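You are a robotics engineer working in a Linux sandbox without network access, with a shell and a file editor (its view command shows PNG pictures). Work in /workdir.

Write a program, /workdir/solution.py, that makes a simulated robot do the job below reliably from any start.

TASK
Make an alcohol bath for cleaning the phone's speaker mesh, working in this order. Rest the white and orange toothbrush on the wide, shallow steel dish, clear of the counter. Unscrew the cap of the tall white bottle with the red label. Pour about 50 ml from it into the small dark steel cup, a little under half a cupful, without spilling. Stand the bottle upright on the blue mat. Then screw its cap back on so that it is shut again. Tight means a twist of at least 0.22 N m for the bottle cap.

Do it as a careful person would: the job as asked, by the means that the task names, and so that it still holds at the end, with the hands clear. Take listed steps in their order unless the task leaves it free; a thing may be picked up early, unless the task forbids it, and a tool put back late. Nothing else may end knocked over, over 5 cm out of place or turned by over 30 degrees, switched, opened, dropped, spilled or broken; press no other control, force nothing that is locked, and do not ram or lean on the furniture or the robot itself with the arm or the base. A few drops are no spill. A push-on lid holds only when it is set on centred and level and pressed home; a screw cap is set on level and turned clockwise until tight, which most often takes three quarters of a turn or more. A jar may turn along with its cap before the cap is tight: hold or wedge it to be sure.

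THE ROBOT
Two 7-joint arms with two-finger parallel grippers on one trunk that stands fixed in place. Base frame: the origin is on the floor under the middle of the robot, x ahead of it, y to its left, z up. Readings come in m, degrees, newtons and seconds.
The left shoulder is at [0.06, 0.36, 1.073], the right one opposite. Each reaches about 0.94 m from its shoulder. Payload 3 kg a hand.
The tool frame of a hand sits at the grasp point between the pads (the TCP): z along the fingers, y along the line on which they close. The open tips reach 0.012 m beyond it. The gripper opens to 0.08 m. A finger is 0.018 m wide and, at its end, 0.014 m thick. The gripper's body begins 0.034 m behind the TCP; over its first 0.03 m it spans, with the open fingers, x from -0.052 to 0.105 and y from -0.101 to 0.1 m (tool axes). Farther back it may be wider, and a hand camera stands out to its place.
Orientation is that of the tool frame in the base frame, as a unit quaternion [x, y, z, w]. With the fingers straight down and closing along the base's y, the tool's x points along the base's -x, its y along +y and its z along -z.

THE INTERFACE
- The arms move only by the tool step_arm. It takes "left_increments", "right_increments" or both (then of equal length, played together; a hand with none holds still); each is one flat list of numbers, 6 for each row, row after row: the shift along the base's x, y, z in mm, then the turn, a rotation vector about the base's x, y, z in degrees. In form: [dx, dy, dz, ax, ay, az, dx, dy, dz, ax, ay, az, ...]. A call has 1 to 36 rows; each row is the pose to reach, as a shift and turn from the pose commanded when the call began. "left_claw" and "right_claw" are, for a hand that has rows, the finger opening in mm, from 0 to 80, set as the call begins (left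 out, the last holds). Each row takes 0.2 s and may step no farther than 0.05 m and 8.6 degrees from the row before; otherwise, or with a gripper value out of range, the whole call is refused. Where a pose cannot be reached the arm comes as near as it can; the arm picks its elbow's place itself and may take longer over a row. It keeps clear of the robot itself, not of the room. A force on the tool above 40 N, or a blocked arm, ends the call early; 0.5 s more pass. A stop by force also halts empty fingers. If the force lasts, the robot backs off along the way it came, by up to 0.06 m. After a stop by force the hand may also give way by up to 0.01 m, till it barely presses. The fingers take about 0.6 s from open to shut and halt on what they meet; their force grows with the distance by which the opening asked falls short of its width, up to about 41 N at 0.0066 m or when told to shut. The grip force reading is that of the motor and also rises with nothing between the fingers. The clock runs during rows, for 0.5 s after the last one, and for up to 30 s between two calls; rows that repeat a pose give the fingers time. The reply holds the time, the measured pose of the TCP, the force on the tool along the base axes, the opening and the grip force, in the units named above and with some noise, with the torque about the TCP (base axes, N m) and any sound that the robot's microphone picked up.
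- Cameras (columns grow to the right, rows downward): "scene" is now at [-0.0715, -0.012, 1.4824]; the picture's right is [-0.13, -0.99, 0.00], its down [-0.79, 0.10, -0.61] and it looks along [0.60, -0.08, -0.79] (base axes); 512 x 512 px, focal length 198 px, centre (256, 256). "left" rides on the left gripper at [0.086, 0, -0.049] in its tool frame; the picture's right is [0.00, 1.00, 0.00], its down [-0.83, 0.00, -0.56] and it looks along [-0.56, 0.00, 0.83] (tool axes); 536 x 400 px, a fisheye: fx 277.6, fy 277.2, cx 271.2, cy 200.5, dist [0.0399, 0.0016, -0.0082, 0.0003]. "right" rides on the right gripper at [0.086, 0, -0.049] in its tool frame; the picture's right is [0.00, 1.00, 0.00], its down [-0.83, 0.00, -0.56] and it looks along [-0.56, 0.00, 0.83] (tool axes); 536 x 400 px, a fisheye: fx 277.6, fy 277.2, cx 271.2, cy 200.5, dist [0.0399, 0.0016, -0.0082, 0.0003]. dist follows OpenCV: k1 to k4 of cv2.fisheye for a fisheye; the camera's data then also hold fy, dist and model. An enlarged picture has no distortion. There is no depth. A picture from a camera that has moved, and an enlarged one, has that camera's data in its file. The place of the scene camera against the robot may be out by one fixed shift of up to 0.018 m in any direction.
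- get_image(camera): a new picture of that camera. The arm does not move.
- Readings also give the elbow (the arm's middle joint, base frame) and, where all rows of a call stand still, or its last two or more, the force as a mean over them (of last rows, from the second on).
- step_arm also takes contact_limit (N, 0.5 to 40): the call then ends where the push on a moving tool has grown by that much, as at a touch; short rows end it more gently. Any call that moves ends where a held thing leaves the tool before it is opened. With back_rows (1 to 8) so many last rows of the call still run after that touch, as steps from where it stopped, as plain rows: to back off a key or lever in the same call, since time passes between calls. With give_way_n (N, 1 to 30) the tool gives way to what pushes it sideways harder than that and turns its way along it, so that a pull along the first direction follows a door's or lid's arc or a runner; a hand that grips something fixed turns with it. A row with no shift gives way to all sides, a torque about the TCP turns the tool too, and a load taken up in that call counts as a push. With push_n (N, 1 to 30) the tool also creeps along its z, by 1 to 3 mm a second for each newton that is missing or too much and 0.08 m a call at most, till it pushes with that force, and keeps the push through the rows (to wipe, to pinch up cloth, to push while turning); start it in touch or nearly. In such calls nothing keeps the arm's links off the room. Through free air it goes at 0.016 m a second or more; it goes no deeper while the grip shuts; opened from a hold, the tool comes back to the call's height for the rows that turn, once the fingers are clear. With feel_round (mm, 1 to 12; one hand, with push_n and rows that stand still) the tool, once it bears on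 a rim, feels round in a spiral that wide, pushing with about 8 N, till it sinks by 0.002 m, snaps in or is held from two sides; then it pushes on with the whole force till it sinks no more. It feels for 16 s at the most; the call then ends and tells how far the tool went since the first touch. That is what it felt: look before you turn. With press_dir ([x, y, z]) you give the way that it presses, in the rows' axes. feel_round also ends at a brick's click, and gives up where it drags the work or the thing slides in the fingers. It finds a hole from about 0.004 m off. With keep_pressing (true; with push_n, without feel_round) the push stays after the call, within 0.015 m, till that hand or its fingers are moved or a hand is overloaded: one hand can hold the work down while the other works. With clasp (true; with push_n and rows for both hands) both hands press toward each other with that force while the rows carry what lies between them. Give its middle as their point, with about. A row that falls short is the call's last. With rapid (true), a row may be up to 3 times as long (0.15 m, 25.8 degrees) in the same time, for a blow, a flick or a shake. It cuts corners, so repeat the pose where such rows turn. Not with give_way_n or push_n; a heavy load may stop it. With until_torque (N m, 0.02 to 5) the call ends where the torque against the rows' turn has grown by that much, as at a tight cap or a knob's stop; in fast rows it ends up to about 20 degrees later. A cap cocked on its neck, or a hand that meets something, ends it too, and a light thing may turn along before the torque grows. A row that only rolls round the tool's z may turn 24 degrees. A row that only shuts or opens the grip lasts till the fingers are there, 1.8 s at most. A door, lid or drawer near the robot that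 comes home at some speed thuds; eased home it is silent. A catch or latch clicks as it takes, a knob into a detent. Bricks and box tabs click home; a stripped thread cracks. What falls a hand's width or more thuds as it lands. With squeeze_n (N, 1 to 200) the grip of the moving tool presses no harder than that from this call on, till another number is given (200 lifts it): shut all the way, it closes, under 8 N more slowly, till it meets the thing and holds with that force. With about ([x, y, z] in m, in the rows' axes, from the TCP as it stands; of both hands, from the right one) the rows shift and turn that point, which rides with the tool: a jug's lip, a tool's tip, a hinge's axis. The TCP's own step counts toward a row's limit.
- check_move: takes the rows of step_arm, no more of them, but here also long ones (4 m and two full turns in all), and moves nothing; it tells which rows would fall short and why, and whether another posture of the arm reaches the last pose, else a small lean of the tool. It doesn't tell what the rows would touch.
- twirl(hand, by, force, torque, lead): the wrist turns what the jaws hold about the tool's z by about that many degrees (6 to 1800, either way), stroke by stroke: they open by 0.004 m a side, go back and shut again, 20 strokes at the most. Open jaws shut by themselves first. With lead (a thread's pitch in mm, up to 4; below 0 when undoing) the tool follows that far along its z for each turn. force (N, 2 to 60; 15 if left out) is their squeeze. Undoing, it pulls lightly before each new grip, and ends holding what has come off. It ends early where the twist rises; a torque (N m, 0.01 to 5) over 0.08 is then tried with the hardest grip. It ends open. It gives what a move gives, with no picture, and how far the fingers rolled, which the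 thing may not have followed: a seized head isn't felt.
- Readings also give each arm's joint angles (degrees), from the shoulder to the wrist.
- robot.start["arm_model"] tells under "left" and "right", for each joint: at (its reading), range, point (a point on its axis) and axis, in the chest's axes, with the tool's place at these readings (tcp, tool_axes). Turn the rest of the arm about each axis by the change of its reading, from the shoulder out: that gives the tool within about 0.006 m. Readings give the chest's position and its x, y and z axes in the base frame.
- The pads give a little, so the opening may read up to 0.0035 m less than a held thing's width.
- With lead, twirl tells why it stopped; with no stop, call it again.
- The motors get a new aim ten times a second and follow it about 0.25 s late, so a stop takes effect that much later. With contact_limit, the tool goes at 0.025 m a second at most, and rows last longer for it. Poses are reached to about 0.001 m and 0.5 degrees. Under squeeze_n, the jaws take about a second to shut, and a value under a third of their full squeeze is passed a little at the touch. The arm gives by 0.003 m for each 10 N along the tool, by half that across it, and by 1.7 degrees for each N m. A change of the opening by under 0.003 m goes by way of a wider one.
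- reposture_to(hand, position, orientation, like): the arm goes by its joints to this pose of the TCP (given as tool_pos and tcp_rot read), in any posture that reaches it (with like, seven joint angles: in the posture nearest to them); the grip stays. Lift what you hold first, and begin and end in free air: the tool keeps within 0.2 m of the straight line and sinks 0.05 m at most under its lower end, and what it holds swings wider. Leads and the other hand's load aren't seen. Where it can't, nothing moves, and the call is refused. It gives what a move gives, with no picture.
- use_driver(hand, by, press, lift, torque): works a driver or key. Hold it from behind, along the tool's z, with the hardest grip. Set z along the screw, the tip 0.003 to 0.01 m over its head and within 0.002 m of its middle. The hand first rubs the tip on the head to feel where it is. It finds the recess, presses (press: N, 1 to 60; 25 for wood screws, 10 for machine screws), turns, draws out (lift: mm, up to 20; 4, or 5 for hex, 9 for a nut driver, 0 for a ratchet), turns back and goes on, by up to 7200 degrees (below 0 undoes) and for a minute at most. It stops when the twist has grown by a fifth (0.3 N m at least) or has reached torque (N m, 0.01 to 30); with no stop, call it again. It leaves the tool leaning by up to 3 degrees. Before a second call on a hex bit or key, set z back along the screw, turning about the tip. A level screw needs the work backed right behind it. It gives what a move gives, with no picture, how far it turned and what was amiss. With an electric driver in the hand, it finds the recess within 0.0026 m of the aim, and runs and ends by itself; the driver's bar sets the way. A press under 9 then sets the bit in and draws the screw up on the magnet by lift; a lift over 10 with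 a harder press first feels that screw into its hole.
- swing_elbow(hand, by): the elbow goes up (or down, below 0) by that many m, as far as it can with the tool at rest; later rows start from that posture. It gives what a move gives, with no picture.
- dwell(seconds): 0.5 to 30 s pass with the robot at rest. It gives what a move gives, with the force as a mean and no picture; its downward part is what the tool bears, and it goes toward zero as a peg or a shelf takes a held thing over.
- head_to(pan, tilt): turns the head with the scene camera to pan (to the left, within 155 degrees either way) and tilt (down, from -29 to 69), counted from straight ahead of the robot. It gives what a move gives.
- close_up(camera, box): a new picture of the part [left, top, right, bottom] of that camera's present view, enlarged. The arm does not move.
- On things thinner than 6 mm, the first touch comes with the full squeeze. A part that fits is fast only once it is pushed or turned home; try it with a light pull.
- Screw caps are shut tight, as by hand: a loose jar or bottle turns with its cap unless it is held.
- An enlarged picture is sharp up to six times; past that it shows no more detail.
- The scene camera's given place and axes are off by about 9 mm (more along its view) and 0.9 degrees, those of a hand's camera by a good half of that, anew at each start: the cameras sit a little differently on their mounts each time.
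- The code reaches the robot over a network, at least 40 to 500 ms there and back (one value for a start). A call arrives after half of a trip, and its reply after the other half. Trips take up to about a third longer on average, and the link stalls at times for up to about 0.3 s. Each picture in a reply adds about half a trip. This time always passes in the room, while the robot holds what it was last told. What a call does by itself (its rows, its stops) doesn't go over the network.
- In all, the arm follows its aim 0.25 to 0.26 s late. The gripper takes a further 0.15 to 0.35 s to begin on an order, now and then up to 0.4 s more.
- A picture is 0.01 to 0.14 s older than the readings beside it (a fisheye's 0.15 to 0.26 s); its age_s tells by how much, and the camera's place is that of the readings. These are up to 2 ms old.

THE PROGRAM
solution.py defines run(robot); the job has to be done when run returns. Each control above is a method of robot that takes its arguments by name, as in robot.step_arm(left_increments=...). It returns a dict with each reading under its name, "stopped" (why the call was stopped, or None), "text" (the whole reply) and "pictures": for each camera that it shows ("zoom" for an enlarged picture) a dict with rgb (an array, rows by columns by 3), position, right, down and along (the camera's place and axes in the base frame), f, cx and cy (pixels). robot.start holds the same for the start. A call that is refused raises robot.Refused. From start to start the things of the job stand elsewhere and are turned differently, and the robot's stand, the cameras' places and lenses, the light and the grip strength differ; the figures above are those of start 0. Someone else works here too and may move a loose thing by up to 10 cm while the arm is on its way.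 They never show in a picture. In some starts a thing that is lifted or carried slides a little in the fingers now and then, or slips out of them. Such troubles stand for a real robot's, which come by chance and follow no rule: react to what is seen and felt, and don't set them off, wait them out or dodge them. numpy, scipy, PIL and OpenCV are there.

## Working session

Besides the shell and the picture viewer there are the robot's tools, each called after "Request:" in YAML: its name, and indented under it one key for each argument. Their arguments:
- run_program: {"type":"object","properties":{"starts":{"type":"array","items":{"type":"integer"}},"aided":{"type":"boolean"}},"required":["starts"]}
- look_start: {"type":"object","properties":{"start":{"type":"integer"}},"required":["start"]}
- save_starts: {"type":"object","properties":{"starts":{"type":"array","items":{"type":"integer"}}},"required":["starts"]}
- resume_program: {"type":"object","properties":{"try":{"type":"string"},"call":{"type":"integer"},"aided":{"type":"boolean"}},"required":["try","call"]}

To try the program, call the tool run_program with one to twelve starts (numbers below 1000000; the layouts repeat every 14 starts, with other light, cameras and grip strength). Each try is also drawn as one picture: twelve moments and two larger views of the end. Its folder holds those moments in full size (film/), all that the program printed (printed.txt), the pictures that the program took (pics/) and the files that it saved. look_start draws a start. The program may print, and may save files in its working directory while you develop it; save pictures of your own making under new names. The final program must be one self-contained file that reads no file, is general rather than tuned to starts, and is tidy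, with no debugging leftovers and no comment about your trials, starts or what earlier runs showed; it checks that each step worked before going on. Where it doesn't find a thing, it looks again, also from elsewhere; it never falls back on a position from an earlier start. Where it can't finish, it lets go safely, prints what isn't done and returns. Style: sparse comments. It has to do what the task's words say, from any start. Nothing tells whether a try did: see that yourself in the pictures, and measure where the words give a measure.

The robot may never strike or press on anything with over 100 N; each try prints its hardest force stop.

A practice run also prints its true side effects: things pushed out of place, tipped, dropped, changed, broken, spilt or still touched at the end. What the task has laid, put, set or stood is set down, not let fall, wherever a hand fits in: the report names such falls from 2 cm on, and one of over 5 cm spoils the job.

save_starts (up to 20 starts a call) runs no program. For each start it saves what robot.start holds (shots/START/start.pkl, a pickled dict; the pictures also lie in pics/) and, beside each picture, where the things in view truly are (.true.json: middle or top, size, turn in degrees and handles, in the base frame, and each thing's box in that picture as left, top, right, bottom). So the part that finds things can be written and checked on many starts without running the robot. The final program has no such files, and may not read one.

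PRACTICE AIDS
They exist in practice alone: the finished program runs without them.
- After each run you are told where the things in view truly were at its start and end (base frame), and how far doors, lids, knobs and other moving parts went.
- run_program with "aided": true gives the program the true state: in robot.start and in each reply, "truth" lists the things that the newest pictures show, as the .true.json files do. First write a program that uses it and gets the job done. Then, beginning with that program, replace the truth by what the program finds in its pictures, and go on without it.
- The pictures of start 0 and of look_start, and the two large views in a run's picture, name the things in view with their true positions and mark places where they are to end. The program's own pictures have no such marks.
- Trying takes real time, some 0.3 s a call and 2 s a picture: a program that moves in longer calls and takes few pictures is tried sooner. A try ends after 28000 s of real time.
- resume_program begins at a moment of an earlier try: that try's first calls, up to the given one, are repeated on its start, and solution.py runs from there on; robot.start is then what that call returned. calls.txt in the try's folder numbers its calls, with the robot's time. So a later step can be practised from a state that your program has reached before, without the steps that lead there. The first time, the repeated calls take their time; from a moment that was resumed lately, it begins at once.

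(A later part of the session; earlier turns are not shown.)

View /workdir/v/a.png

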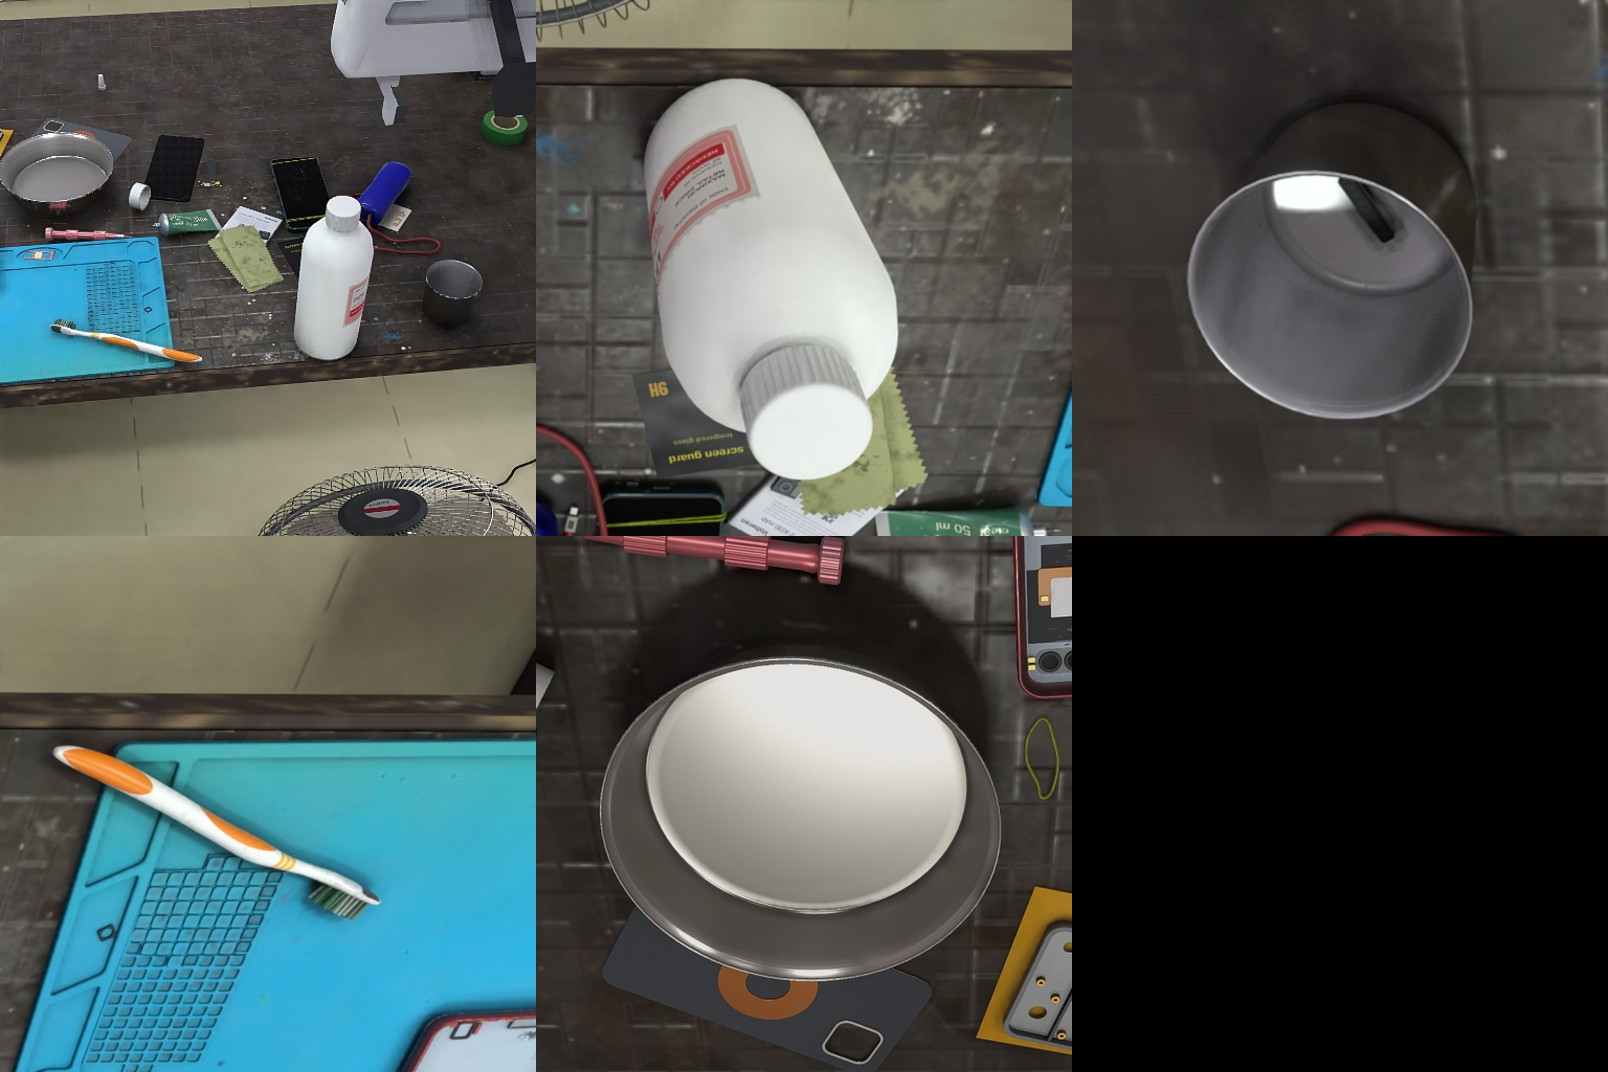

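View /workdir/runs/002_start0/film.png

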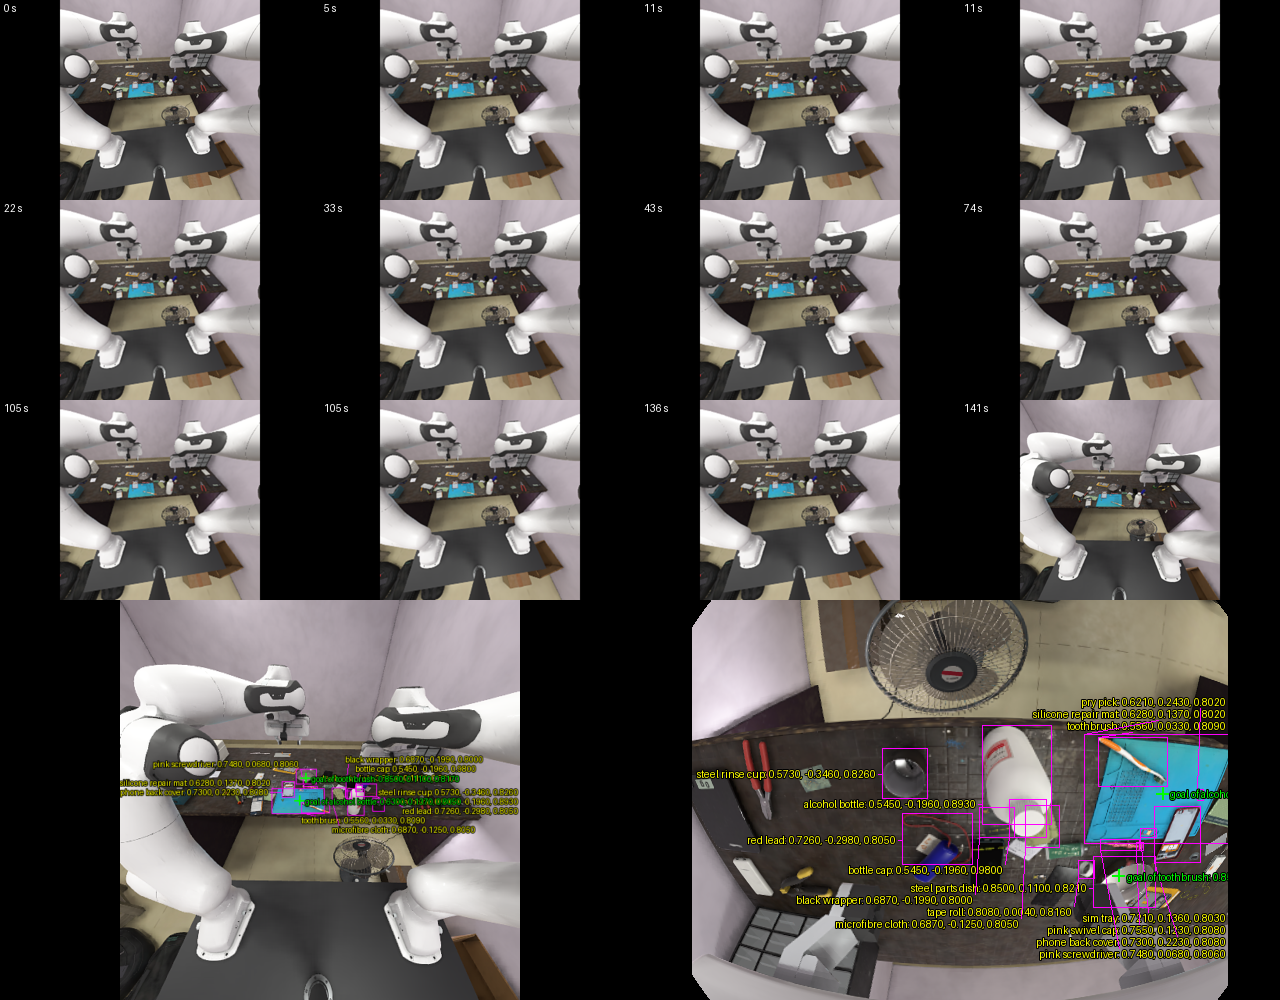

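```bash
cd /workdir; mkdir -p dev; cat > dev/kin.py <<'E'
import numpy as np, pickle
from scipy.spatial.transform import Rotation as Rot
def rot(axis,deg):
    a=np.asarray(axis,float); x,y,z=a/np.linalg.norm(a); t=np.radians(deg); c,s=np.cos(t),np.sin(t); C=1-c
    return np.array([[c+x*x*C,x*y*C-z*s,x*z*C+y*s],[y*x*C+z*s,c+y*y*C,y*z*C-x*s],[z*x*C-y*s,z*y*C+x*s,c+z*z*C]])
class Kin:
    def __init__(s,start,hand):
        m=start['arm_model'][hand]; s.at=np.array(m['at']); s.rng=np.array(m['range'])
        c=np.array(start['chest position'])
        s.pt=np.array(m['point'])+c; s.ax=np.array(m['axis']); s.tcp=np.array(m['tcp'])+c; s.R0=np.array(m['tool_axes']).T
    def fk(s,q):
        R=np.eye(3); t=np.zeros(3); P=[];A=[]
        for i in range(7):
            P.append(R@s.pt[i]+t); A.append(R@s.ax[i])
            Ri=rot(s.ax[i],q[i]-s.at[i]); t=t+R@(s.pt[i]-Ri@s.pt[i]); R=R@Ri
        return R@s.tcp+t,R@s.R0,np.array(P),np.array(A)
    def ik(s,p,R,q0,it=80,null=0.0):
        q=np.array(q0,float); mid=s.rng.mean(1); half=(s.rng[:,1]-s.rng[:,0])/2
        for k in range(it):
            t,Rt,P,A=s.fk(q)
            e=np.r_[p-t,0.3*Rot.from_matrix(R@Rt.T).as_rotvec()]
            if np.linalg.norm(e)<3e-4 and (not null or k>10): break
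            J=np.vstack([np.cross(A,t-P).T,0.3*A.T])
            Ji=J.T@np.linalg.inv(J@J.T+1e-4*np.eye(6))
            dq=np.degrees(Ji@e)
            if null: dq+=(np.eye(7)-Ji@J)@(-null*((q-mid)/half)**5*20)
            dq*=min(1,20/max(abs(dq).max(),1e-9))
            q=np.clip(q+dq,s.rng[:,0],s.rng[:,1])
        return q,np.linalg.norm(e)
    def margin(s,q): return np.minimum(q-s.rng[:,0],s.rng[:,1]-q)
def side(psi,up=1,pitch=0):
    d=np.array([np.cos(np.radians(psi)),np.sin(np.radians(psi)),0]); x=np.array([0,0,up*1.]); y=np.cross(d,x)
    R=np.c_[x,y,d]
    return rot(np.cross([0,0,1],d),pitch)@R
E
cat > dev/search1.py <<'E'
from kin import *
np.set_printoptions(precision=2,suppress=True,linewidth=200)
st=pickle.load(open('/workdir/shots/0/start.pkl','rb')); K=Kin(st,'right')
rng=np.random.default_rng(0)
for b in [(0.467,-0.353),(0.535,-0.125),(0.621,-0.279),(0.55,0.08)]:
  for psi in (0,30,60,90):
    sols=[]
    for k in range(40):
        q,e=K.ik(np.array([*b,0.895]),side(psi),rng.uniform(K.rng[:,0],K.rng[:,1])*0.8,null=0.3)
        if e<2e-3:
            _,_,P,_=K.fk(q)
            if P[3][2]>0.95: sols.append((K.margin(q).min(),q,P[3],P[4]))
    sols.sort(key=lambda a:-a[0])
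    seen=[]
    print(b,psi,len(sols))
    for m,q,el,w in sols:
        key=(q[4]>0,q[6]>-45,abs(q[2])>90)
        if key in seen or key[2]: continue
        seen.append(key); print('    ',round(m),q.round(),el,w)
E
cd dev; time python3 search1.py
```

```text
(0.467, -0.353) 0 13
     10 [ 120.   86.  -55.  164. -136.   48.   73.] [-0.04 -0.05  1.05] [ 0.26 -0.27  0.92]
     1 [-74.  25.  58. 172. 163.  89. -22.] [ 0.18 -0.51  1.34] [ 0.26 -0.39  0.98]
(0.467, -0.353) 30 20
     16 [-116.   77.   70.  158.  110.   23.  -32.] [-0.01 -0.68  1.11] [ 0.31 -0.5   0.97]
     2 [  82.   71.  -56.  170. -162.  116.   63.] [ 0.17 -0.06  1.13] [ 0.25 -0.39  0.94]
(0.467, -0.353) 60 17
     24 [-38.  19.   8. 150.  89.  87.  10.] [ 0.21 -0.46  1.34] [ 0.35 -0.52  0.98]
     1 [  65.   95.  -59.  157. -163.  155.   75.] [ 0.25 -0.11  1.  ] [ 0.29 -0.49  0.92]
(0.467, -0.353) 90 20
     44 [ 26.  47. -55. 130.  81. 130.   9.] [ 0.33 -0.31  1.25] [ 0.45 -0.56  0.98]
(0.535, -0.125) 0 18
     28 [  82.   27.  -39.  146. -133.   69.    2.] [ 0.14 -0.17  1.32] [ 0.33 -0.12  0.98]
     6 [-58.  93.  62. 150. 155.  95. -79.] [ 0.29 -0.59  1.02] [ 0.33 -0.21  0.91]
(0.535, -0.125) 30 9
     15 [-64.  72.  66. 147. 149.  57. -56.] [ 0.26 -0.61  1.14] [ 0.39 -0.29  0.94]
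     11 [-57.  57.  64. 149. 153.  64. -43.] [ 0.28 -0.56  1.22] [ 0.39 -0.28  0.96]
     0 [ 101.   49.  -61.  151. -164.   76.   39.] [ 0.08 -0.09  1.25] [ 0.33 -0.18  0.96]
(0.535, -0.125) 60 16
     33 [-56.  49.  62. 141. 114.  47.  -8.] [ 0.27 -0.54  1.25] [ 0.44 -0.31  0.98]
     0 [ 102.   87.  -64.  149. -164.  109.   74.] [ 0.07 -0.03  1.05] [ 0.36 -0.26  0.92]
(0.535, -0.125) 90 14
     45 [  7.  30.  -3. 129.  94.  90.  21.] [ 0.29 -0.34  1.31] [ 0.5  -0.33  0.98]
(0.621, -0.279) 0 12
     14 [  87.   57.  -63.  141. -150.   57.   39.] [ 0.15 -0.08  1.21] [ 0.41 -0.22  0.96]
     8 [-81.  91.  66. 143. 154.  65. -75.] [ 0.18 -0.66  1.04] [ 0.41 -0.36  0.92]
(0.621, -0.279) 30 16
     31 [-77.  68.  68. 135. 131.  37. -34.] [ 0.2  -0.64  1.16] [ 0.47 -0.42  0.97]
     0 [  86.   82.  -65.  145. -164.   90.   69.] [ 0.16 -0.05  1.08] [ 0.4  -0.31  0.93]
(0.621, -0.279) 60 16
     45 [-32.  32.  22. 129. 102.  74.  18.] [ 0.27 -0.46  1.3 ] [ 0.49 -0.44  0.98]
(0.621, -0.279) 90 20
     59 [-17.  40.   4. 109.  76.  95.  30.] [ 0.32 -0.43  1.26] [ 0.58 -0.49  0.97]
(0.55, 0.08) 0 15
     47 [ 101.   52.  -51.  116. -102.   47.  -12.] [ 0.07 -0.07  1.23] [0.34 0.06 0.98]
(0.55, 0.08) 30 13
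     15 [ 104.   53.  -56.  123. -149.   52.   26.] [ 0.06 -0.07  1.22] [0.35 0.01 0.97]
     0 [-30.  82.  68. 127. 164.  69. -66.] [ 0.37 -0.45  1.09] [ 0.41 -0.09  0.93]
(0.55, 0.08) 60 11
     26 [-27.  63.  62. 120. 138.  41. -28.] [ 0.36 -0.43  1.18] [ 0.48 -0.12  0.97]
(0.55, 0.08) 90 15
     56 [ 12.  39.  17. 114. 108.  70.  23.] [ 0.31 -0.28  1.27] [ 0.52 -0.13  0.98]
real	0m8.436s
user	0m8.478s
sys	0m0.068s
```

```bash
cd /workdir
cat > dev/base0.py <<'E'
import numpy as np, cv2, pickle
from scipy.spatial.transform import Rotation as Rot
UP=np.array([0,0,1.])
def rot(axis,deg):
    a=np.asarray(axis,float); return Rot.from_rotvec(a/np.linalg.norm(a)*np.radians(deg)).as_matrix()
DOWN=np.diag([-1.,1,-1])
def aim(yaw,pitch=0):
    "pitch 0: fingers down, 90: fingers level toward yaw; camera behind/below"
    return rot(UP,yaw)@rot([0,1,0],-pitch)@DOWN
def project(pic,P):
    P=np.atleast_2d(P)-pic['position']; x,y,z=P@pic['right'],P@pic['down'],P@pic['along']
    if pic.get('model')=='fisheye':
        r=np.hypot(x,y)+1e-12; t=np.arctan2(r,z); k=pic['dist']; d=t*(1+k[0]*t**2+k[1]*t**4+k[2]*t**6+k[3]*t**8)/r
        return np.c_[pic['cx']+pic['f']*x*d,pic['cy']+pic['fy']*y*d]
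    return np.c_[pic['cx']+pic['f']*x/z,pic['cy']+pic.get('fy',pic['f'])*y/z]
class Bot:
    def __init__(s,robot): s.r=robot; s.s=dict(robot.start); s.n=0
    def call(s,name,**k):
        r=getattr(s.r,name)(**k); s.n+=1
        if 'left_tool_pos' in r: s.s=r
        s.truth={t['name']:t for t in r.get('truth',[])}
        if r.get('stopped'): print('STOP',s.n,name,r['stopped'])
        extra=[l for l in r['text'].split('\n') if not l.startswith(('left_','right_','chest','head','clock','taken','left joints','right joints')) and 'times;' not in l]
        if extra: print('  #',s.n,name,extra)
        return r
    def pose(s,h): return np.array(s.s[h+'_tool_pos']),Rot.from_quat(s.s[h+'_tcp_rot']).as_matrix()
    def show(s,h,tag=''): print(s.n,tag,h,s.s['clock'],s.s[h+'_tool_pos'],s.s[h+'_tcp_rot'],'q',s.s[h+'_joint angles'],'F',s.s[h+'_force'],s.s.get(h+'_mean force'),'M',s.s[h+'_moment'],'w',s.s[h+'_gripper_width'],s.s[h+'_finger_force'])
    def path(s,h,way,step=0.03,turn=6,claw=None,**k):
        p,R=s.pose(h); pts=[]
        for q,Q in way:
            q=p if q is None else np.array(q,float); Q=R if Q is None else Q
            v=Rot.from_matrix(Q@R.T).as_rotvec(); n=max(1,int(np.ceil(max(np.linalg.norm(q-p)/step,np.degrees(np.linalg.norm(v))/turn))))
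            pts+=[(p+(q-p)*i/n,Rot.from_rotvec(v*i/n).as_matrix()@R) for i in range(1,n+1)]
            p,R=q,Q
        while pts:
            p,R=s.pose(h); rows=[]
            while pts and len(rows)<36*6:
                q,Q=pts[0]; v=Rot.from_matrix(Q@R.T).as_rotvec(degrees=True)
                if np.linalg.norm(v)>170: break
                rows+=[*((q-p)*1000),*v]; pts.pop(0)
            a={h+'_increments':[round(float(x),3) for x in rows],**k}
            if claw is not None: a[h+'_claw']=claw
            r=s.call('step_arm',**a)
            if r['stopped']: break
        return r
    def go(s,h,p=None,R=None,**k): return s.path(h,[(p,R)],**k)
    def grip(s,h,w,n=3,**k): return s.call('step_arm',**{h+'_increments':[0]*(6*n),h+'_claw':w},**k)
    def pic(s,c): return s.call('get_image',camera=c)['pictures'][c]
    def zoom(s,c,P,size,pic=None):
        pic=pic or s.pic(c); u=project(pic,P)[0]; h=size/2*pic['f']/np.linalg.norm(np.array(P)-pic['position'])
        H,W=pic['rgb'].shape[:2]; u=np.clip(u,[h,h],[W-h,H-h])
        return s.call('close_up',camera=c,box=[int(u[0]-h),int(u[1]-h),int(u[0]+h),int(u[1]+h)])['pictures']['zoom']
E
cat > dev/exp1.py <<'E'
def run(robot):
    b=Bot(robot); T={t['name']:t for t in robot.start['truth']}
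    B=np.array(T['alcohol bottle']['centre']); C=np.array(T['steel rinse cup']['centre'])
    psi=55; d=rot(UP,psi)@[1,0,0]
    G=np.array([B[0],B[1],0.92])
    b.go('left',[0.5,0.25,1.1])
    b.go('right',G-0.12*d+[0,0,0.17],aim(psi)); b.show('right')
    b.go('right',G-0.12*d+[0,0,0.12],aim(psi,90)); b.show('right')
    sc=b.pic('scene'); b.zoom('scene',b.pose('right')[0]-0.05*d,0.4,sc)
    b.go('right',G-0.07*d); b.show('right'); b.pic('right')
    b.zoom('scene',b.pose('right')[0],0.3,sc)
    b.go('right',G+0.005*d,step=0.01,contact_limit=1.5); b.show('right'); b.pic('right')
    b.zoom('scene',b.pose('right')[0],0.3,sc)
    b.go('right',G-0.004*d,step=0.01)
    b.grip('right',0); b.show('right')
    b.go('right',G-0.004*d+[0,0,0.03],step=0.01); b.show('right')
    b.call('dwell',seconds=20); b.show('right')
    b.go('right',[0.5,-0.08,0.95]); b.show('right')
    b.go('left',[0.5,-0.08,1.1]); b.show('left'); b.pic('left'); print(b.truth.get('bottle cap'),b.truth.get('alcohol bottle'))
    b.zoom('scene',[0.5,-0.08,1.0],0.35,sc)
E
cat dev/base0.py dev/exp1.py > solution.py
```

```text
(no output)
```

Request:
run_program:
  starts: [0]
  aided: true

```text
start 0: the program ran to its end; ended at 50 s after 19 calls; force stops 0; side effects: alcohol bottle is still touched; picture: runs/003_start0/film.png
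truly, at the start (base frame, m): toothbrush middle [0.556, 0.033, 0.809], turned -113.0 degrees; steel parts dish middle [0.85, 0.11, 0.821], turned -90.0 degrees; alcohol bottle middle [0.545, -0.196, 0.893], turned -27.0 degrees; steel rinse cup middle [0.573, -0.346, 0.826], turned -151.0 degrees; silicone repair mat middle [0.628, 0.137, 0.802], turned -90.0 degrees; bottle cap middle [0.545, -0.196, 0.98], turned -27.0 degrees; sim tray middle [0.721, 0.136, 0.803], turned -100.0 degrees; pink swivel cap middle [0.755, 0.123, 0.808], turned to -0.0 degrees (shut 0.0, open 360.0); phone back cover middle [0.73, 0.223, 0.808], turned 94.0 degrees; pry pick middle [0.621, 0.243, 0.802], turned -80.0 degrees; pink screwdriver middle [0.748, 0.068, 0.806], turned 83.0 degrees; tape roll middle [0.808, 0.004, 0.816], turned -31.0 degrees; black wrapper middle [0.687, -0.199, 0.8]; glue tube middle [0.758, -0.049, 0.809], turned -165.0 degrees; microfibre cloth middle [0.687, -0.125, 0.805]; used display pouch middle [0.668, 0.387, 0.806], turned 169.0 degrees
truly, at the end (base frame, m): toothbrush middle [0.556, 0.033, 0.809], turned -113.0 degrees; steel parts dish middle [0.85, 0.11, 0.821], turned -90.0 degrees; alcohol bottle middle [0.508, -0.073, 0.922], turned -28.0 degrees; steel rinse cup middle [0.573, -0.346, 0.826], turned -151.0 degrees; silicone repair mat middle [0.628, 0.137, 0.802], turned -90.0 degrees; bottle cap middle [0.507, -0.073, 1.009], turned -28.0 degrees; camera gasket middle [0.611, 0.005, 0.803], turned -55.0 degrees; microfibre cloth middle [0.687, -0.125, 0.805]; black wrapper middle [0.687, -0.199, 0.8]; camera module middle [0.725, -0.149, 0.806], turned -115.0 degrees; old battery middle [0.74, -0.132, 0.802], turned -124.0 degrees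; glue tube middle [0.758, -0.049, 0.809], turned -165.0 degrees; plastic scrap middle [0.775, -0.178, 0.8], turned -125.0 degrees; pink screwdriver middle [0.748, 0.068, 0.806], turned 83.0 degrees; sim tray middle [0.721, 0.136, 0.803], turned -100.0 degrees; red lead middle [0.726, -0.298, 0.805]
truly, parts that move: pink swivel cap turns from 0 (shut) to 360 (open) degrees: -0 at the start, -0 to -0 on the way, -0 at the end; green swivel cap turns from 0 (shut) to 360 (open) degrees: 0 at the start, 0 to 0 on the way, 0 at the end; red swivel cap turns from 0 (shut) to 360 (open) degrees: 0.1 at the start, 0.1 to 0.1 on the way, 0.1 at the end
2  right 5.1 [0.4759, -0.2948, 1.0903] [-0.463, 0.886, 0.0, 0.0] q [13.3, -23.0, -4.0, 139.6, -1.7, 63.3, -44.8] F [-0.7, 0.0, -1.0] None M [0.03, -0.02, 0.0] w 0.0799 0.1
3  right 9.1 [0.4763, -0.2932, 1.0405] [-0.327, 0.628, 0.328, 0.626] q [65.7, -81.2, -80.8, 164.6, 62.4, 7.6, -141.4] F [-0.7, -1.1, 0.4] None M [0.03, 0.03, 0.0] w 0.0799 0.0
6  right 11.9 [0.5044, -0.2551, 0.9196] [-0.327, 0.628, 0.328, 0.626] q [83.3, -82.4, -101.6, 151.7, 82.2, 12.1, -178.7] F [0.4, 0.1, 0.0] None M [0.03, 0.02, 0.0] w 0.0799 0.1
9  right 16.7 [0.5488, -0.1909, 0.92] [-0.327, 0.628, 0.328, 0.625] q [101.4, -75.6, -103.0, 140.7, 105.6, 19.8, -195.1] F [0.7, 0.2, 0.0] None M [-0.01, 0.02, -0.07] w 0.0799 0.0
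13  right 20.7 [0.5423, -0.1994, 0.9202] [-0.326, 0.629, 0.328, 0.625] q [99.3, -75.4, -102.9, 142.2, 103.7, 19.8, -193.5] F [-0.3, 1.0, -0.3] [0.17, -0.05, 0.09] M [0.05, 0.06, -0.01] w 0.0712 41.2
14  right 22.1 [0.5419, -0.1984, 0.9496] [-0.326, 0.626, 0.329, 0.627] q [97.8, -73.2, -98.7, 143.5, 106.6, 19.1, -192.4] F [-0.3, 0.3, -3.2] None M [-0.02, -0.02, 0.0] w 0.0712 41.2
15  right 42.9 [0.5421, -0.1985, 0.9496] [-0.326, 0.626, 0.328, 0.627] q [97.8, -73.3, -98.7, 143.4, 106.6, 19.2, -192.4] F [0.1, 0.2, -2.6] [0.04, -0.02, -2.45] M [-0.03, 0.01, 0.01] w 0.0712 40.8
16  right 45.5 [0.5002, -0.083, 0.9486] [-0.326, 0.627, 0.328, 0.627] q [120.0, -43.8, -105.4, 148.0, 133.8, 48.2, -197.2] F [-0.5, -0.7, -3.0] None M [0.0, 0.02, 0.03] w 0.0712 41.2
17  left 48.7 [0.5001, -0.0799, 1.0981] [0.0, 1.0, 0.002, 0.0] q [26.3, 12.8, 20.7, 98.7, -4.9, 69.5, 48.2] F [0.0, 0.1, 0.2] None M [-0.01, -0.04, -0.01] w 0.0801 0.1
{'name': 'bottle cap', 'centre': [0.507, -0.073, 1.009], 'size': [0.033, 0.033, 0.019], 'yaw': -28.0, 'tilt': 0, 'foot_top_z': [0.999, 1.018]} {'name': 'alcohol bottle', 'centre': [0.508, -0.073, 0.922], 'size': [0.073, 0.072, 0.186], 'yaw': -28.0, 'tilt': 0, 'foot_top_z': [0.828, 1.015]}
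```

```bash
cd /workdir; cat > dev/sheet.py <<'E'
import sys,glob,cv2,numpy as np,os
# sheet.py out cols size files...
out,cols,size=sys.argv[1],int(sys.argv[2]),int(sys.argv[3]); fs=sys.argv[4:]
ims=[]
for f in fs:
    im=cv2.imread(f); s=size/max(im.shape[:2]); im=cv2.resize(im,None,fx=s,fy=s,interpolation=cv2.INTER_AREA if s<1 else cv2.INTER_CUBIC)
    c=np.zeros((size,size,3),np.uint8); c[:im.shape[0],:im.shape[1]]=im[:size,:size]
    p=f.split('/'); cv2.putText(c,(p[-3][-9:]+' ' if len(p)>2 else '')+p[-1][:-4],(4,14),0,0.45,(0,255,255),1); ims.append(c)
while len(ims)%cols: ims.append(ims[0]*0)
cv2.imwrite(out,np.vstack([np.hstack(ims[i:i+cols]) for i in range(0,len(ims),cols)]))
E
ls runs/003_start0/pics/*.png; python3 dev/sheet.py v/a.png 3 512 $(ls runs/003_start0/pics/*.png | tail -n +4)
```

```text
runs/003_start0/pics/000_left.png
runs/003_start0/pics/000_right.png
runs/003_start0/pics/000_scene.png
runs/003_start0/pics/005_scene.png
runs/003_start0/pics/006_zoom.png
runs/003_start0/pics/008_right.png
runs/003_start0/pics/009_zoom.png
runs/003_start0/pics/012_right.png
runs/003_start0/pics/013_zoom.png
runs/003_start0/pics/023_left.png
runs/003_start0/pics/024_zoom.png
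```

View /workdir/v/a.png

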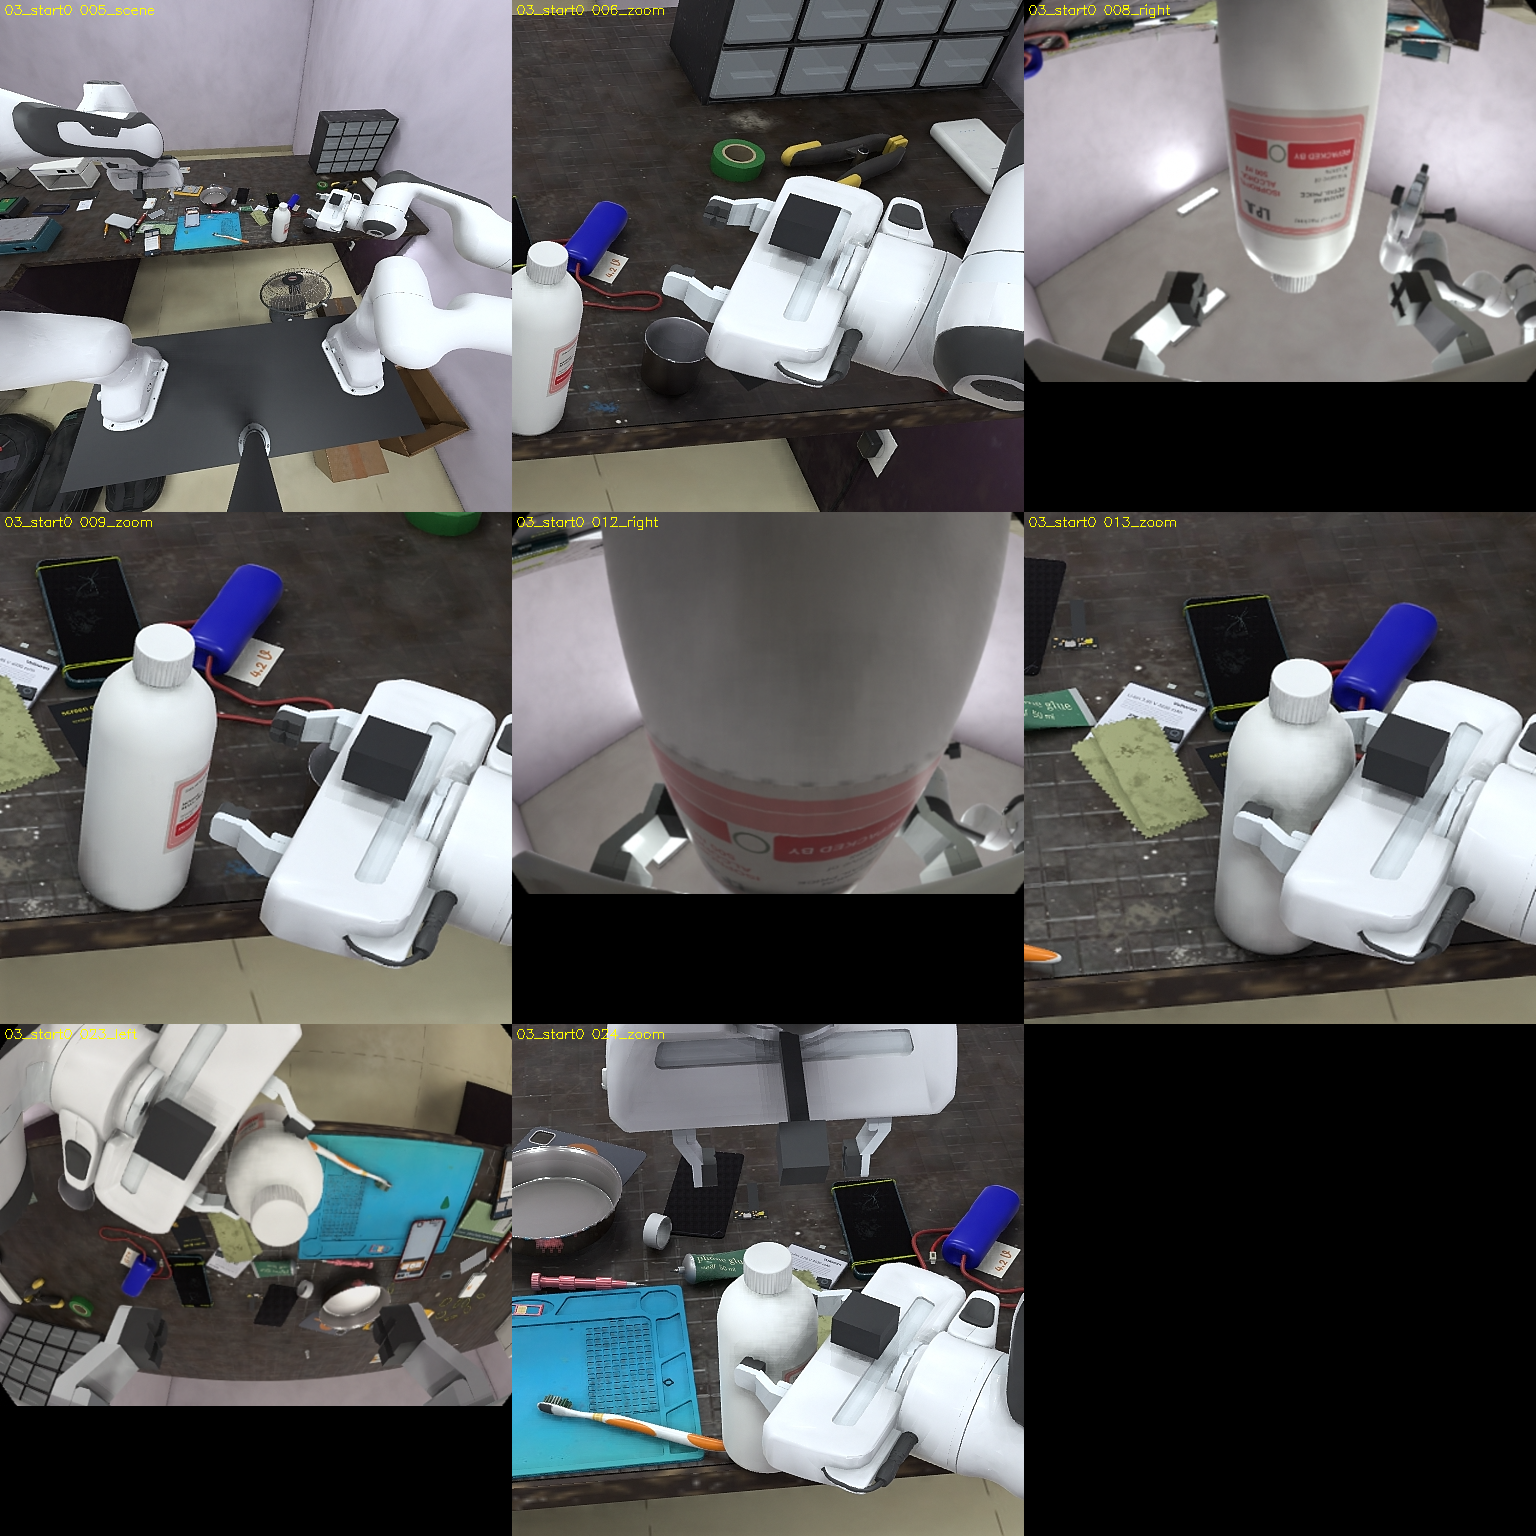

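```bash
cd /workdir; cat >> dev/base0.py <<'E'
class Kin:
    def __init__(s,start,hand):
        m=start['arm_model'][hand]; s.at=np.array(m['at']); s.rng=np.array(m['range'])
        c=np.array(start['chest position'])
        s.pt=np.array(m['point'])+c; s.ax=np.array(m['axis']); s.tcp=np.array(m['tcp'])+c; s.R0=np.array(m['tool_axes']).T
    def fk(s,q):
        R=np.eye(3); t=np.zeros(3); P=[];A=[]
        for i in range(7):
            P.append(R@s.pt[i]+t); A.append(R@s.ax[i])
            Ri=rot(s.ax[i],q[i]-s.at[i]); t=t+R@(s.pt[i]-Ri@s.pt[i]); R=R@Ri
        return R@s.tcp+t,R@s.R0,np.array(P),np.array(A)
    def ik(s,p,R,q0,it=60):
        q=np.array(q0,float)
        for k in range(it):
            t,Rt,P,A=s.fk(q)
            e=np.r_[p-t,0.3*Rot.from_matrix(R@Rt.T).as_rotvec()]
            if np.linalg.norm(e)<3e-4: break
            J=np.vstack([np.cross(A,t-P).T,0.3*A.T]); J[:,2]*=0.3
            dq=np.degrees(J.T@np.linalg.solve(J@J.T+1e-4*np.eye(6),e)); dq[2]*=0.3
            dq*=min(1,20/max(abs(dq).max(),1e-9))
            q=np.clip(q+dq,s.rng[:,0],s.rng[:,1])
        return q,np.linalg.norm(e)
def repost(b,h,p,R,like):
    q,e=Kin(b.r.start,h).ik(np.array(p),R,like); print('ik',q.round(),e)
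    return b.call('reposture_to',hand=h,position=[float(x) for x in p],orientation=Rot.from_matrix(R).as_quat().tolist(),like=q.tolist())
E
cat > dev/exp2.py <<'E'
def run(robot):
    b=Bot(robot); T={t['name']:t for t in robot.start['truth']}
    B=np.array(T['alcohol bottle']['centre']); C=np.array(T['steel rinse cup']['centre'])
    psi=55; d=rot(UP,psi)@[1,0,0]
    G=np.array([B[0],B[1],0.92])-0.003*d
    b.go('left',[0.55,0.25,1.1])
    repost(b,'right',G-0.1*d+[0,0,0.13],aim(psi,90),[-30,25,15,140,95,80,-165]); b.show('right')
    b.go('right',G-0.07*d); b.show('right')
    b.go('right',G,step=0.01,contact_limit=1.5); b.show('right')
    b.grip('right',0); b.show('right')
    b.go('right',G+[0,0,0.03],step=0.01); b.show('right')
    S=np.array([0.55,-0.1,0.94])
    b.go('right',S,aim(80,90)); b.show('right')
    b.go('left',S+[0,0,0.15]); b.show('left'); lp=b.pic('left'); print(b.truth.get('bottle cap'),b.truth.get('alcohol bottle'))
    cap=np.array(b.truth['bottle cap']['centre'])
    b.zoom('left',cap,0.08,lp)
    b.go('left',cap+[0,0,0.03],claw=50)
    b.go('left',cap+[0,0,0.003],step=0.01,contact_limit=3); b.show('left')
    b.grip('left',0); b.show('left'); b.show('right'); b.pic('left')
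    sc=b.pic('scene'); b.zoom('scene',cap,0.2,sc)
    r=b.call('twirl',hand='left',by=-720,force=40,lead=-3); print(r['text'])
    b.zoom('scene',cap,0.2,sc); print(b.truth.get('bottle cap'),b.truth.get('alcohol bottle'))
    b.go('left',b.pose('left')[0]+[0,0,0.04],step=0.005,contact_limit=5); b.show('left'); b.show('right')
    b.zoom('scene',cap,0.2,sc); print(b.truth.get('bottle cap'),b.truth.get('alcohol bottle'))
    lp=b.pic('left'); b.zoom('left',cap,0.08,lp)
E
cat dev/base0.py dev/exp2.py > solution.py
```

```text
(no output)
```

Request:
run_program:
  starts: [0]
  aided: true

```text
start 0: the program ran to its end; ended at 75 s after 22 calls; force stops 0; side effects: alcohol bottle is still touched; alcohol bottle/cap is still touched; picture: runs/004_start0/film.png
truly, at the start (base frame, m): toothbrush middle [0.556, 0.033, 0.809], turned -113.0 degrees; steel parts dish middle [0.85, 0.11, 0.821], turned -90.0 degrees; alcohol bottle middle [0.545, -0.196, 0.893], turned -27.0 degrees; steel rinse cup middle [0.573, -0.346, 0.826], turned -151.0 degrees; silicone repair mat middle [0.628, 0.137, 0.802], turned -90.0 degrees; bottle cap middle [0.545, -0.196, 0.98], turned -27.0 degrees; sim tray middle [0.721, 0.136, 0.803], turned -100.0 degrees; pink swivel cap middle [0.755, 0.123, 0.808], turned to -0.0 degrees (shut 0.0, open 360.0); phone back cover middle [0.73, 0.223, 0.808], turned 94.0 degrees; pry pick middle [0.621, 0.243, 0.802], turned -80.0 degrees; pink screwdriver middle [0.748, 0.068, 0.806], turned 83.0 degrees; tape roll middle [0.808, 0.004, 0.816], turned -31.0 degrees; black wrapper middle [0.687, -0.199, 0.8]; glue tube middle [0.758, -0.049, 0.809], turned -165.0 degrees; microfibre cloth middle [0.687, -0.125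, 0.805]; used display pouch middle [0.668, 0.387, 0.806], turned 169.0 degrees
truly, at the end (base frame, m): toothbrush middle [0.556, 0.033, 0.809], turned -113.0 degrees; steel parts dish middle [0.85, 0.11, 0.821], turned -90.0 degrees; alcohol bottle middle [0.55, -0.097, 0.893], turned 1.0 degrees; steel rinse cup middle [0.573, -0.346, 0.826], turned -151.0 degrees; silicone repair mat middle [0.628, 0.137, 0.802], turned -90.0 degrees; bottle cap middle [0.551, -0.096, 1.029], turned 63.0 degrees; microfibre cloth middle [0.687, -0.125, 0.805]; old battery middle [0.74, -0.132, 0.802], turned -124.0 degrees; glue tube middle [0.758, -0.049, 0.809], turned -165.0 degrees; red lead middle [0.726, -0.298, 0.805]; pink screwdriver middle [0.748, 0.068, 0.806], turned 83.0 degrees; tape roll middle [0.808, 0.004, 0.816], turned -31.0 degrees; teal phone middle [0.806, -0.214, 0.806], turned -89.0 degrees; sim tray middle [0.721, 0.136, 0.803], turned -100.0 degrees; short lead middle [0.782, -0.283, 0.803]; pink swivel cap middle [0.755, 0.123, 0.808], turned to -0.0 degrees (shut 0.0, open 360.0)
truly, parts that move: pink swivel cap turns from 0 (shut) to 360 (open) degrees: -0 at the start, -0 to -0 on the way, -0 at the end; green swivel cap turns from 0 (shut) to 360 (open) degrees: 0 at the start, 0 to 0 on the way, 0 at the end; red swivel cap turns from 0 (shut) to 360 (open) degrees: 0.1 at the start, 0.1 to 0.1 on the way, 0.1 at the end
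p_z': [0.8, 0.988]}
12  left 25.2 [0.5503, -0.0989, 0.9827] [0.0, 1.0, 0.0, 0.0] q [29.5, 27.0, 16.0, 95.3, -8.4, 58.8, 48.1] F [-0.7, -0.7, 0.6] None M [0.01, 0.03, 0.01] w 0.05 0.1
13  left 27.5 [0.5503, -0.0984, 0.9825] [-0.001, 1.0, 0.0, -0.001] q [29.4, 27.0, 16.0, 95.4, -8.3, 58.9, 48.1] F [0.3, 3.2, 0.7] [0.39, 2.04, 0.11] M [0.01, 0.02, 0.02] w 0.0318 41.0
13  right 27.5 [0.5504, -0.1002, 0.9442] [-0.454, 0.541, 0.455, 0.543] q [-15.1, 22.9, 23.9, 134.1, 102.3, 75.1, -158.2] F [1.2, -3.0, 10.7] [1.23, -3.03, 10.5] M [-0.02, 0.01, 0.03] w 0.0709 40.5
STOP 17 twirl it has come off its thread and is still held
  # 17 twirl ['fingers rolled: -421.0', 'strokes: 4', 'stopped: it has come off its thread and is still held']
clock: 70.0
left_tool_pos: [0.5499, -0.0964, 0.9918]
left_tcp_rot: [-0.503, 0.864, -0.003, 0.002]
left_force: [-0.5, 0.1, 0.1]
left_moment: [0.04, -0.02, 0.03]
left_gripper_width: 0.0323
left_finger_force: 40.7
left_joint angles: [39.5, 25.0, 4.1, 95.9, -2.2, 58.7, 104.7]
left_elbow: [0.2189, 0.2243, 1.3259]
right_tool_pos: [0.5494, -0.0992, 0.9441]
right_tcp_rot: [-0.454, 0.539, 0.457, 0.542]
right_force: [-0.1, -0.1, 1.3]
right_moment: [0.05, 0.0, -0.03]
right_gripper_width: 0.0709
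right_finger_force: 40.6
right_joint angles: [-15.0, 22.9, 24.0, 134.1, 102.3, 75.2, -158.2]
right_elbow: [0.255, -0.3769, 1.3342]
chest position: [-0.0001, -0.0, 1.073]
chest axes: [[1.0, 0.0, 0.0], [0.0, 1.0, 0.0], [0.0, 0.0, 1.0]]
head pan, tilt: [-7.4, 52.5]
fingers rolled: -421.0
strokes: 4
stopped: it has come off its thread and is still held
{'name': 'bottle cap', 'centre': [0.55, -0.097, 0.989], 'size': [0.033, 0.033, 0.019], 'yaw': 63.0, 'tilt': 0, 'foot_top_z': [0.979, 0.999]} {'name': 'alcohol bottle', 'centre': [0.55, -0.097, 0.893], 'size': [0.073, 0.072, 0.186], 'yaw': 1.0, 'tilt': 0, 'foot_top_z': [0.8, 0.986]}
19  left 73.1 [0.5506, -0.0952, 1.0317] [-0.503, 0.864, -0.003, 0.002] q [39.4, 22.9, 4.2, 93.2, -1.9, 63.6, 104.5] F [-0.6, -0.7, 0.4] None M [0.02, 0.0, -0.04] w 0.0323 41.4
19  right 73.1 [0.5494, -0.0992, 0.9441] [-0.454, 0.539, 0.457, 0.542] q [-15.0, 22.9, 24.0, 134.2, 102.3, 75.2, -158.2] F [0.8, -0.3, -0.8] None M [0.04, -0.02, -0.03] w 0.0709 40.5
{'name': 'bottle cap', 'centre': [0.551, -0.096, 1.029], 'size': [0.033, 0.033, 0.019], 'yaw': 63.0, 'tilt': 0, 'foot_top_z': [1.019, 1.038]} {'name': 'alcohol bottle', 'centre': [0.55, -0.097, 0.893], 'size': [0.073, 0.072, 0.186], 'yaw': 1.0, 'tilt': 0, 'foot_top_z': [0.8, 0.986]}
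```

```bash
cd /workdir; head -16 runs/004_start0/printed.txt | cut -c1-330; python3 dev/sheet.py v/a.png 3 512 $(ls runs/004_start0/pics/*.png | tail -n +4)
```

```text
ik [ -29.  -16.   16.  162.  110.   82. -147.] 1.621144250414926e-06
2  right 6.7 [0.4862, -0.2805, 1.05] [-0.326, 0.629, 0.325, 0.626] q [-27.0, -16.2, 13.8, 162.2, 109.9, 81.1, -147.2] F [-0.3, -0.1, 0.1] None M [-0.01, 0.0, -0.03] w 0.0799 0.1
3  right 8.5 [0.5025, -0.2552, 0.9197] [-0.328, 0.626, 0.325, 0.628] q [-25.1, 13.3, 14.6, 154.4, 113.0, 81.9, -169.9] F [-0.9, -1.1, 0.6] None M [0.02, 0.03, -0.01] w 0.0799 0.0
4  right 12.1 [0.5437, -0.1987, 0.9207] [-0.327, 0.628, 0.325, 0.627] q [-19.3, 16.9, 19.3, 148.0, 122.2, 76.5, -169.7] F [0.5, 0.0, -0.3] None M [0.05, 0.01, 0.01] w 0.0799 0.1
5  right 13.9 [0.5434, -0.1985, 0.9208] [-0.327, 0.628, 0.325, 0.627] q [-19.3, 16.9, 19.3, 148.0, 122.2, 76.5, -169.7] F [0.0, 0.1, -0.4] [0.19, -0.22, 0.21] M [0.04, 0.01, -0.01] w 0.0717 41.4
6  right 15.4 [0.5439, -0.199, 0.9492] [-0.327, 0.628, 0.325, 0.627] q [-19.3, 11.3, 19.9, 149.6, 122.8, 75.6, -165.8] F [-0.1, -0.3, -2.4] None M [-0.01, 0.01, -0.01] w 0.0717 40.7
7  right 17.7 [0.5505, -0.1006, 0.9448] [-0.455, 0.54, 0.455, 0.542] q [-15.1, 22.7, 24.0, 134.1, 102.3, 75.1, -158.2] F [1.0, -3.6, 12.2] None M [-0.05, -0.04, 0.01] w 0.071 40.6
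8  left 20.9 [0.5495, -0.1003, 1.0907] [0.0, 1.0, 0.002, 0.0] q [29.4, 22.6, 17.0, 85.8, -6.9, 72.7, 47.3] F [0.8, 0.8, -0.2] None M [-0.02, 0.01, 0.01] w 0.0801 0.2
{'name': 'bottle cap', 'centre': [0.55, -0.097, 0.981], 'size': [0.033, 0.033, 0.019], 'yaw': 1.0, 'tilt': 1, 'foot_top_z': [0.971, 0.991]} {'name': 'alcohol bottle', 'centre': [0.551, -0.099, 0.894], 'size': [0.073, 0.072, 0.186], 'yaw': 1.0, 'tilt': 1, 'foot_top_z': [0.8, 0.988]}
12  left 25.2 [0.5503, -0.0989, 0.9827] [0.0, 1.0, 0.0, 0.0] q [29.5, 27.0, 16.0, 95.3, -8.4, 58.8, 48.1] F [-0.7, -0.7, 0.6] None M [0.01, 0.03, 0.01] w 0.05 0.1
13  left 27.5 [0.5503, -0.0984, 0.9825] [-0.001, 1.0, 0.0, -0.001] q [29.4, 27.0, 16.0, 95.4, -8.3, 58.9, 48.1] F [0.3, 3.2, 0.7] [0.39, 2.04, 0.11] M [0.01, 0.02, 0.02] w 0.0318 41.0
13  right 27.5 [0.5504, -0.1002, 0.9442] [-0.454, 0.541, 0.455, 0.543] q [-15.1, 22.9, 23.9, 134.1, 102.3, 75.1, -158.2] F [1.2, -3.0, 10.7] [1.23, -3.03, 10.5] M [-0.02, 0.01, 0.03] w 0.0709 40.5
STOP 17 twirl it has come off its thread and is still held
  # 17 twirl ['fingers rolled: -421.0', 'strokes: 4', 'stopped: it has come off its thread and is still held']
clock: 70.0
left_tool_pos: [0.5499, -0.0964, 0.9918]
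```

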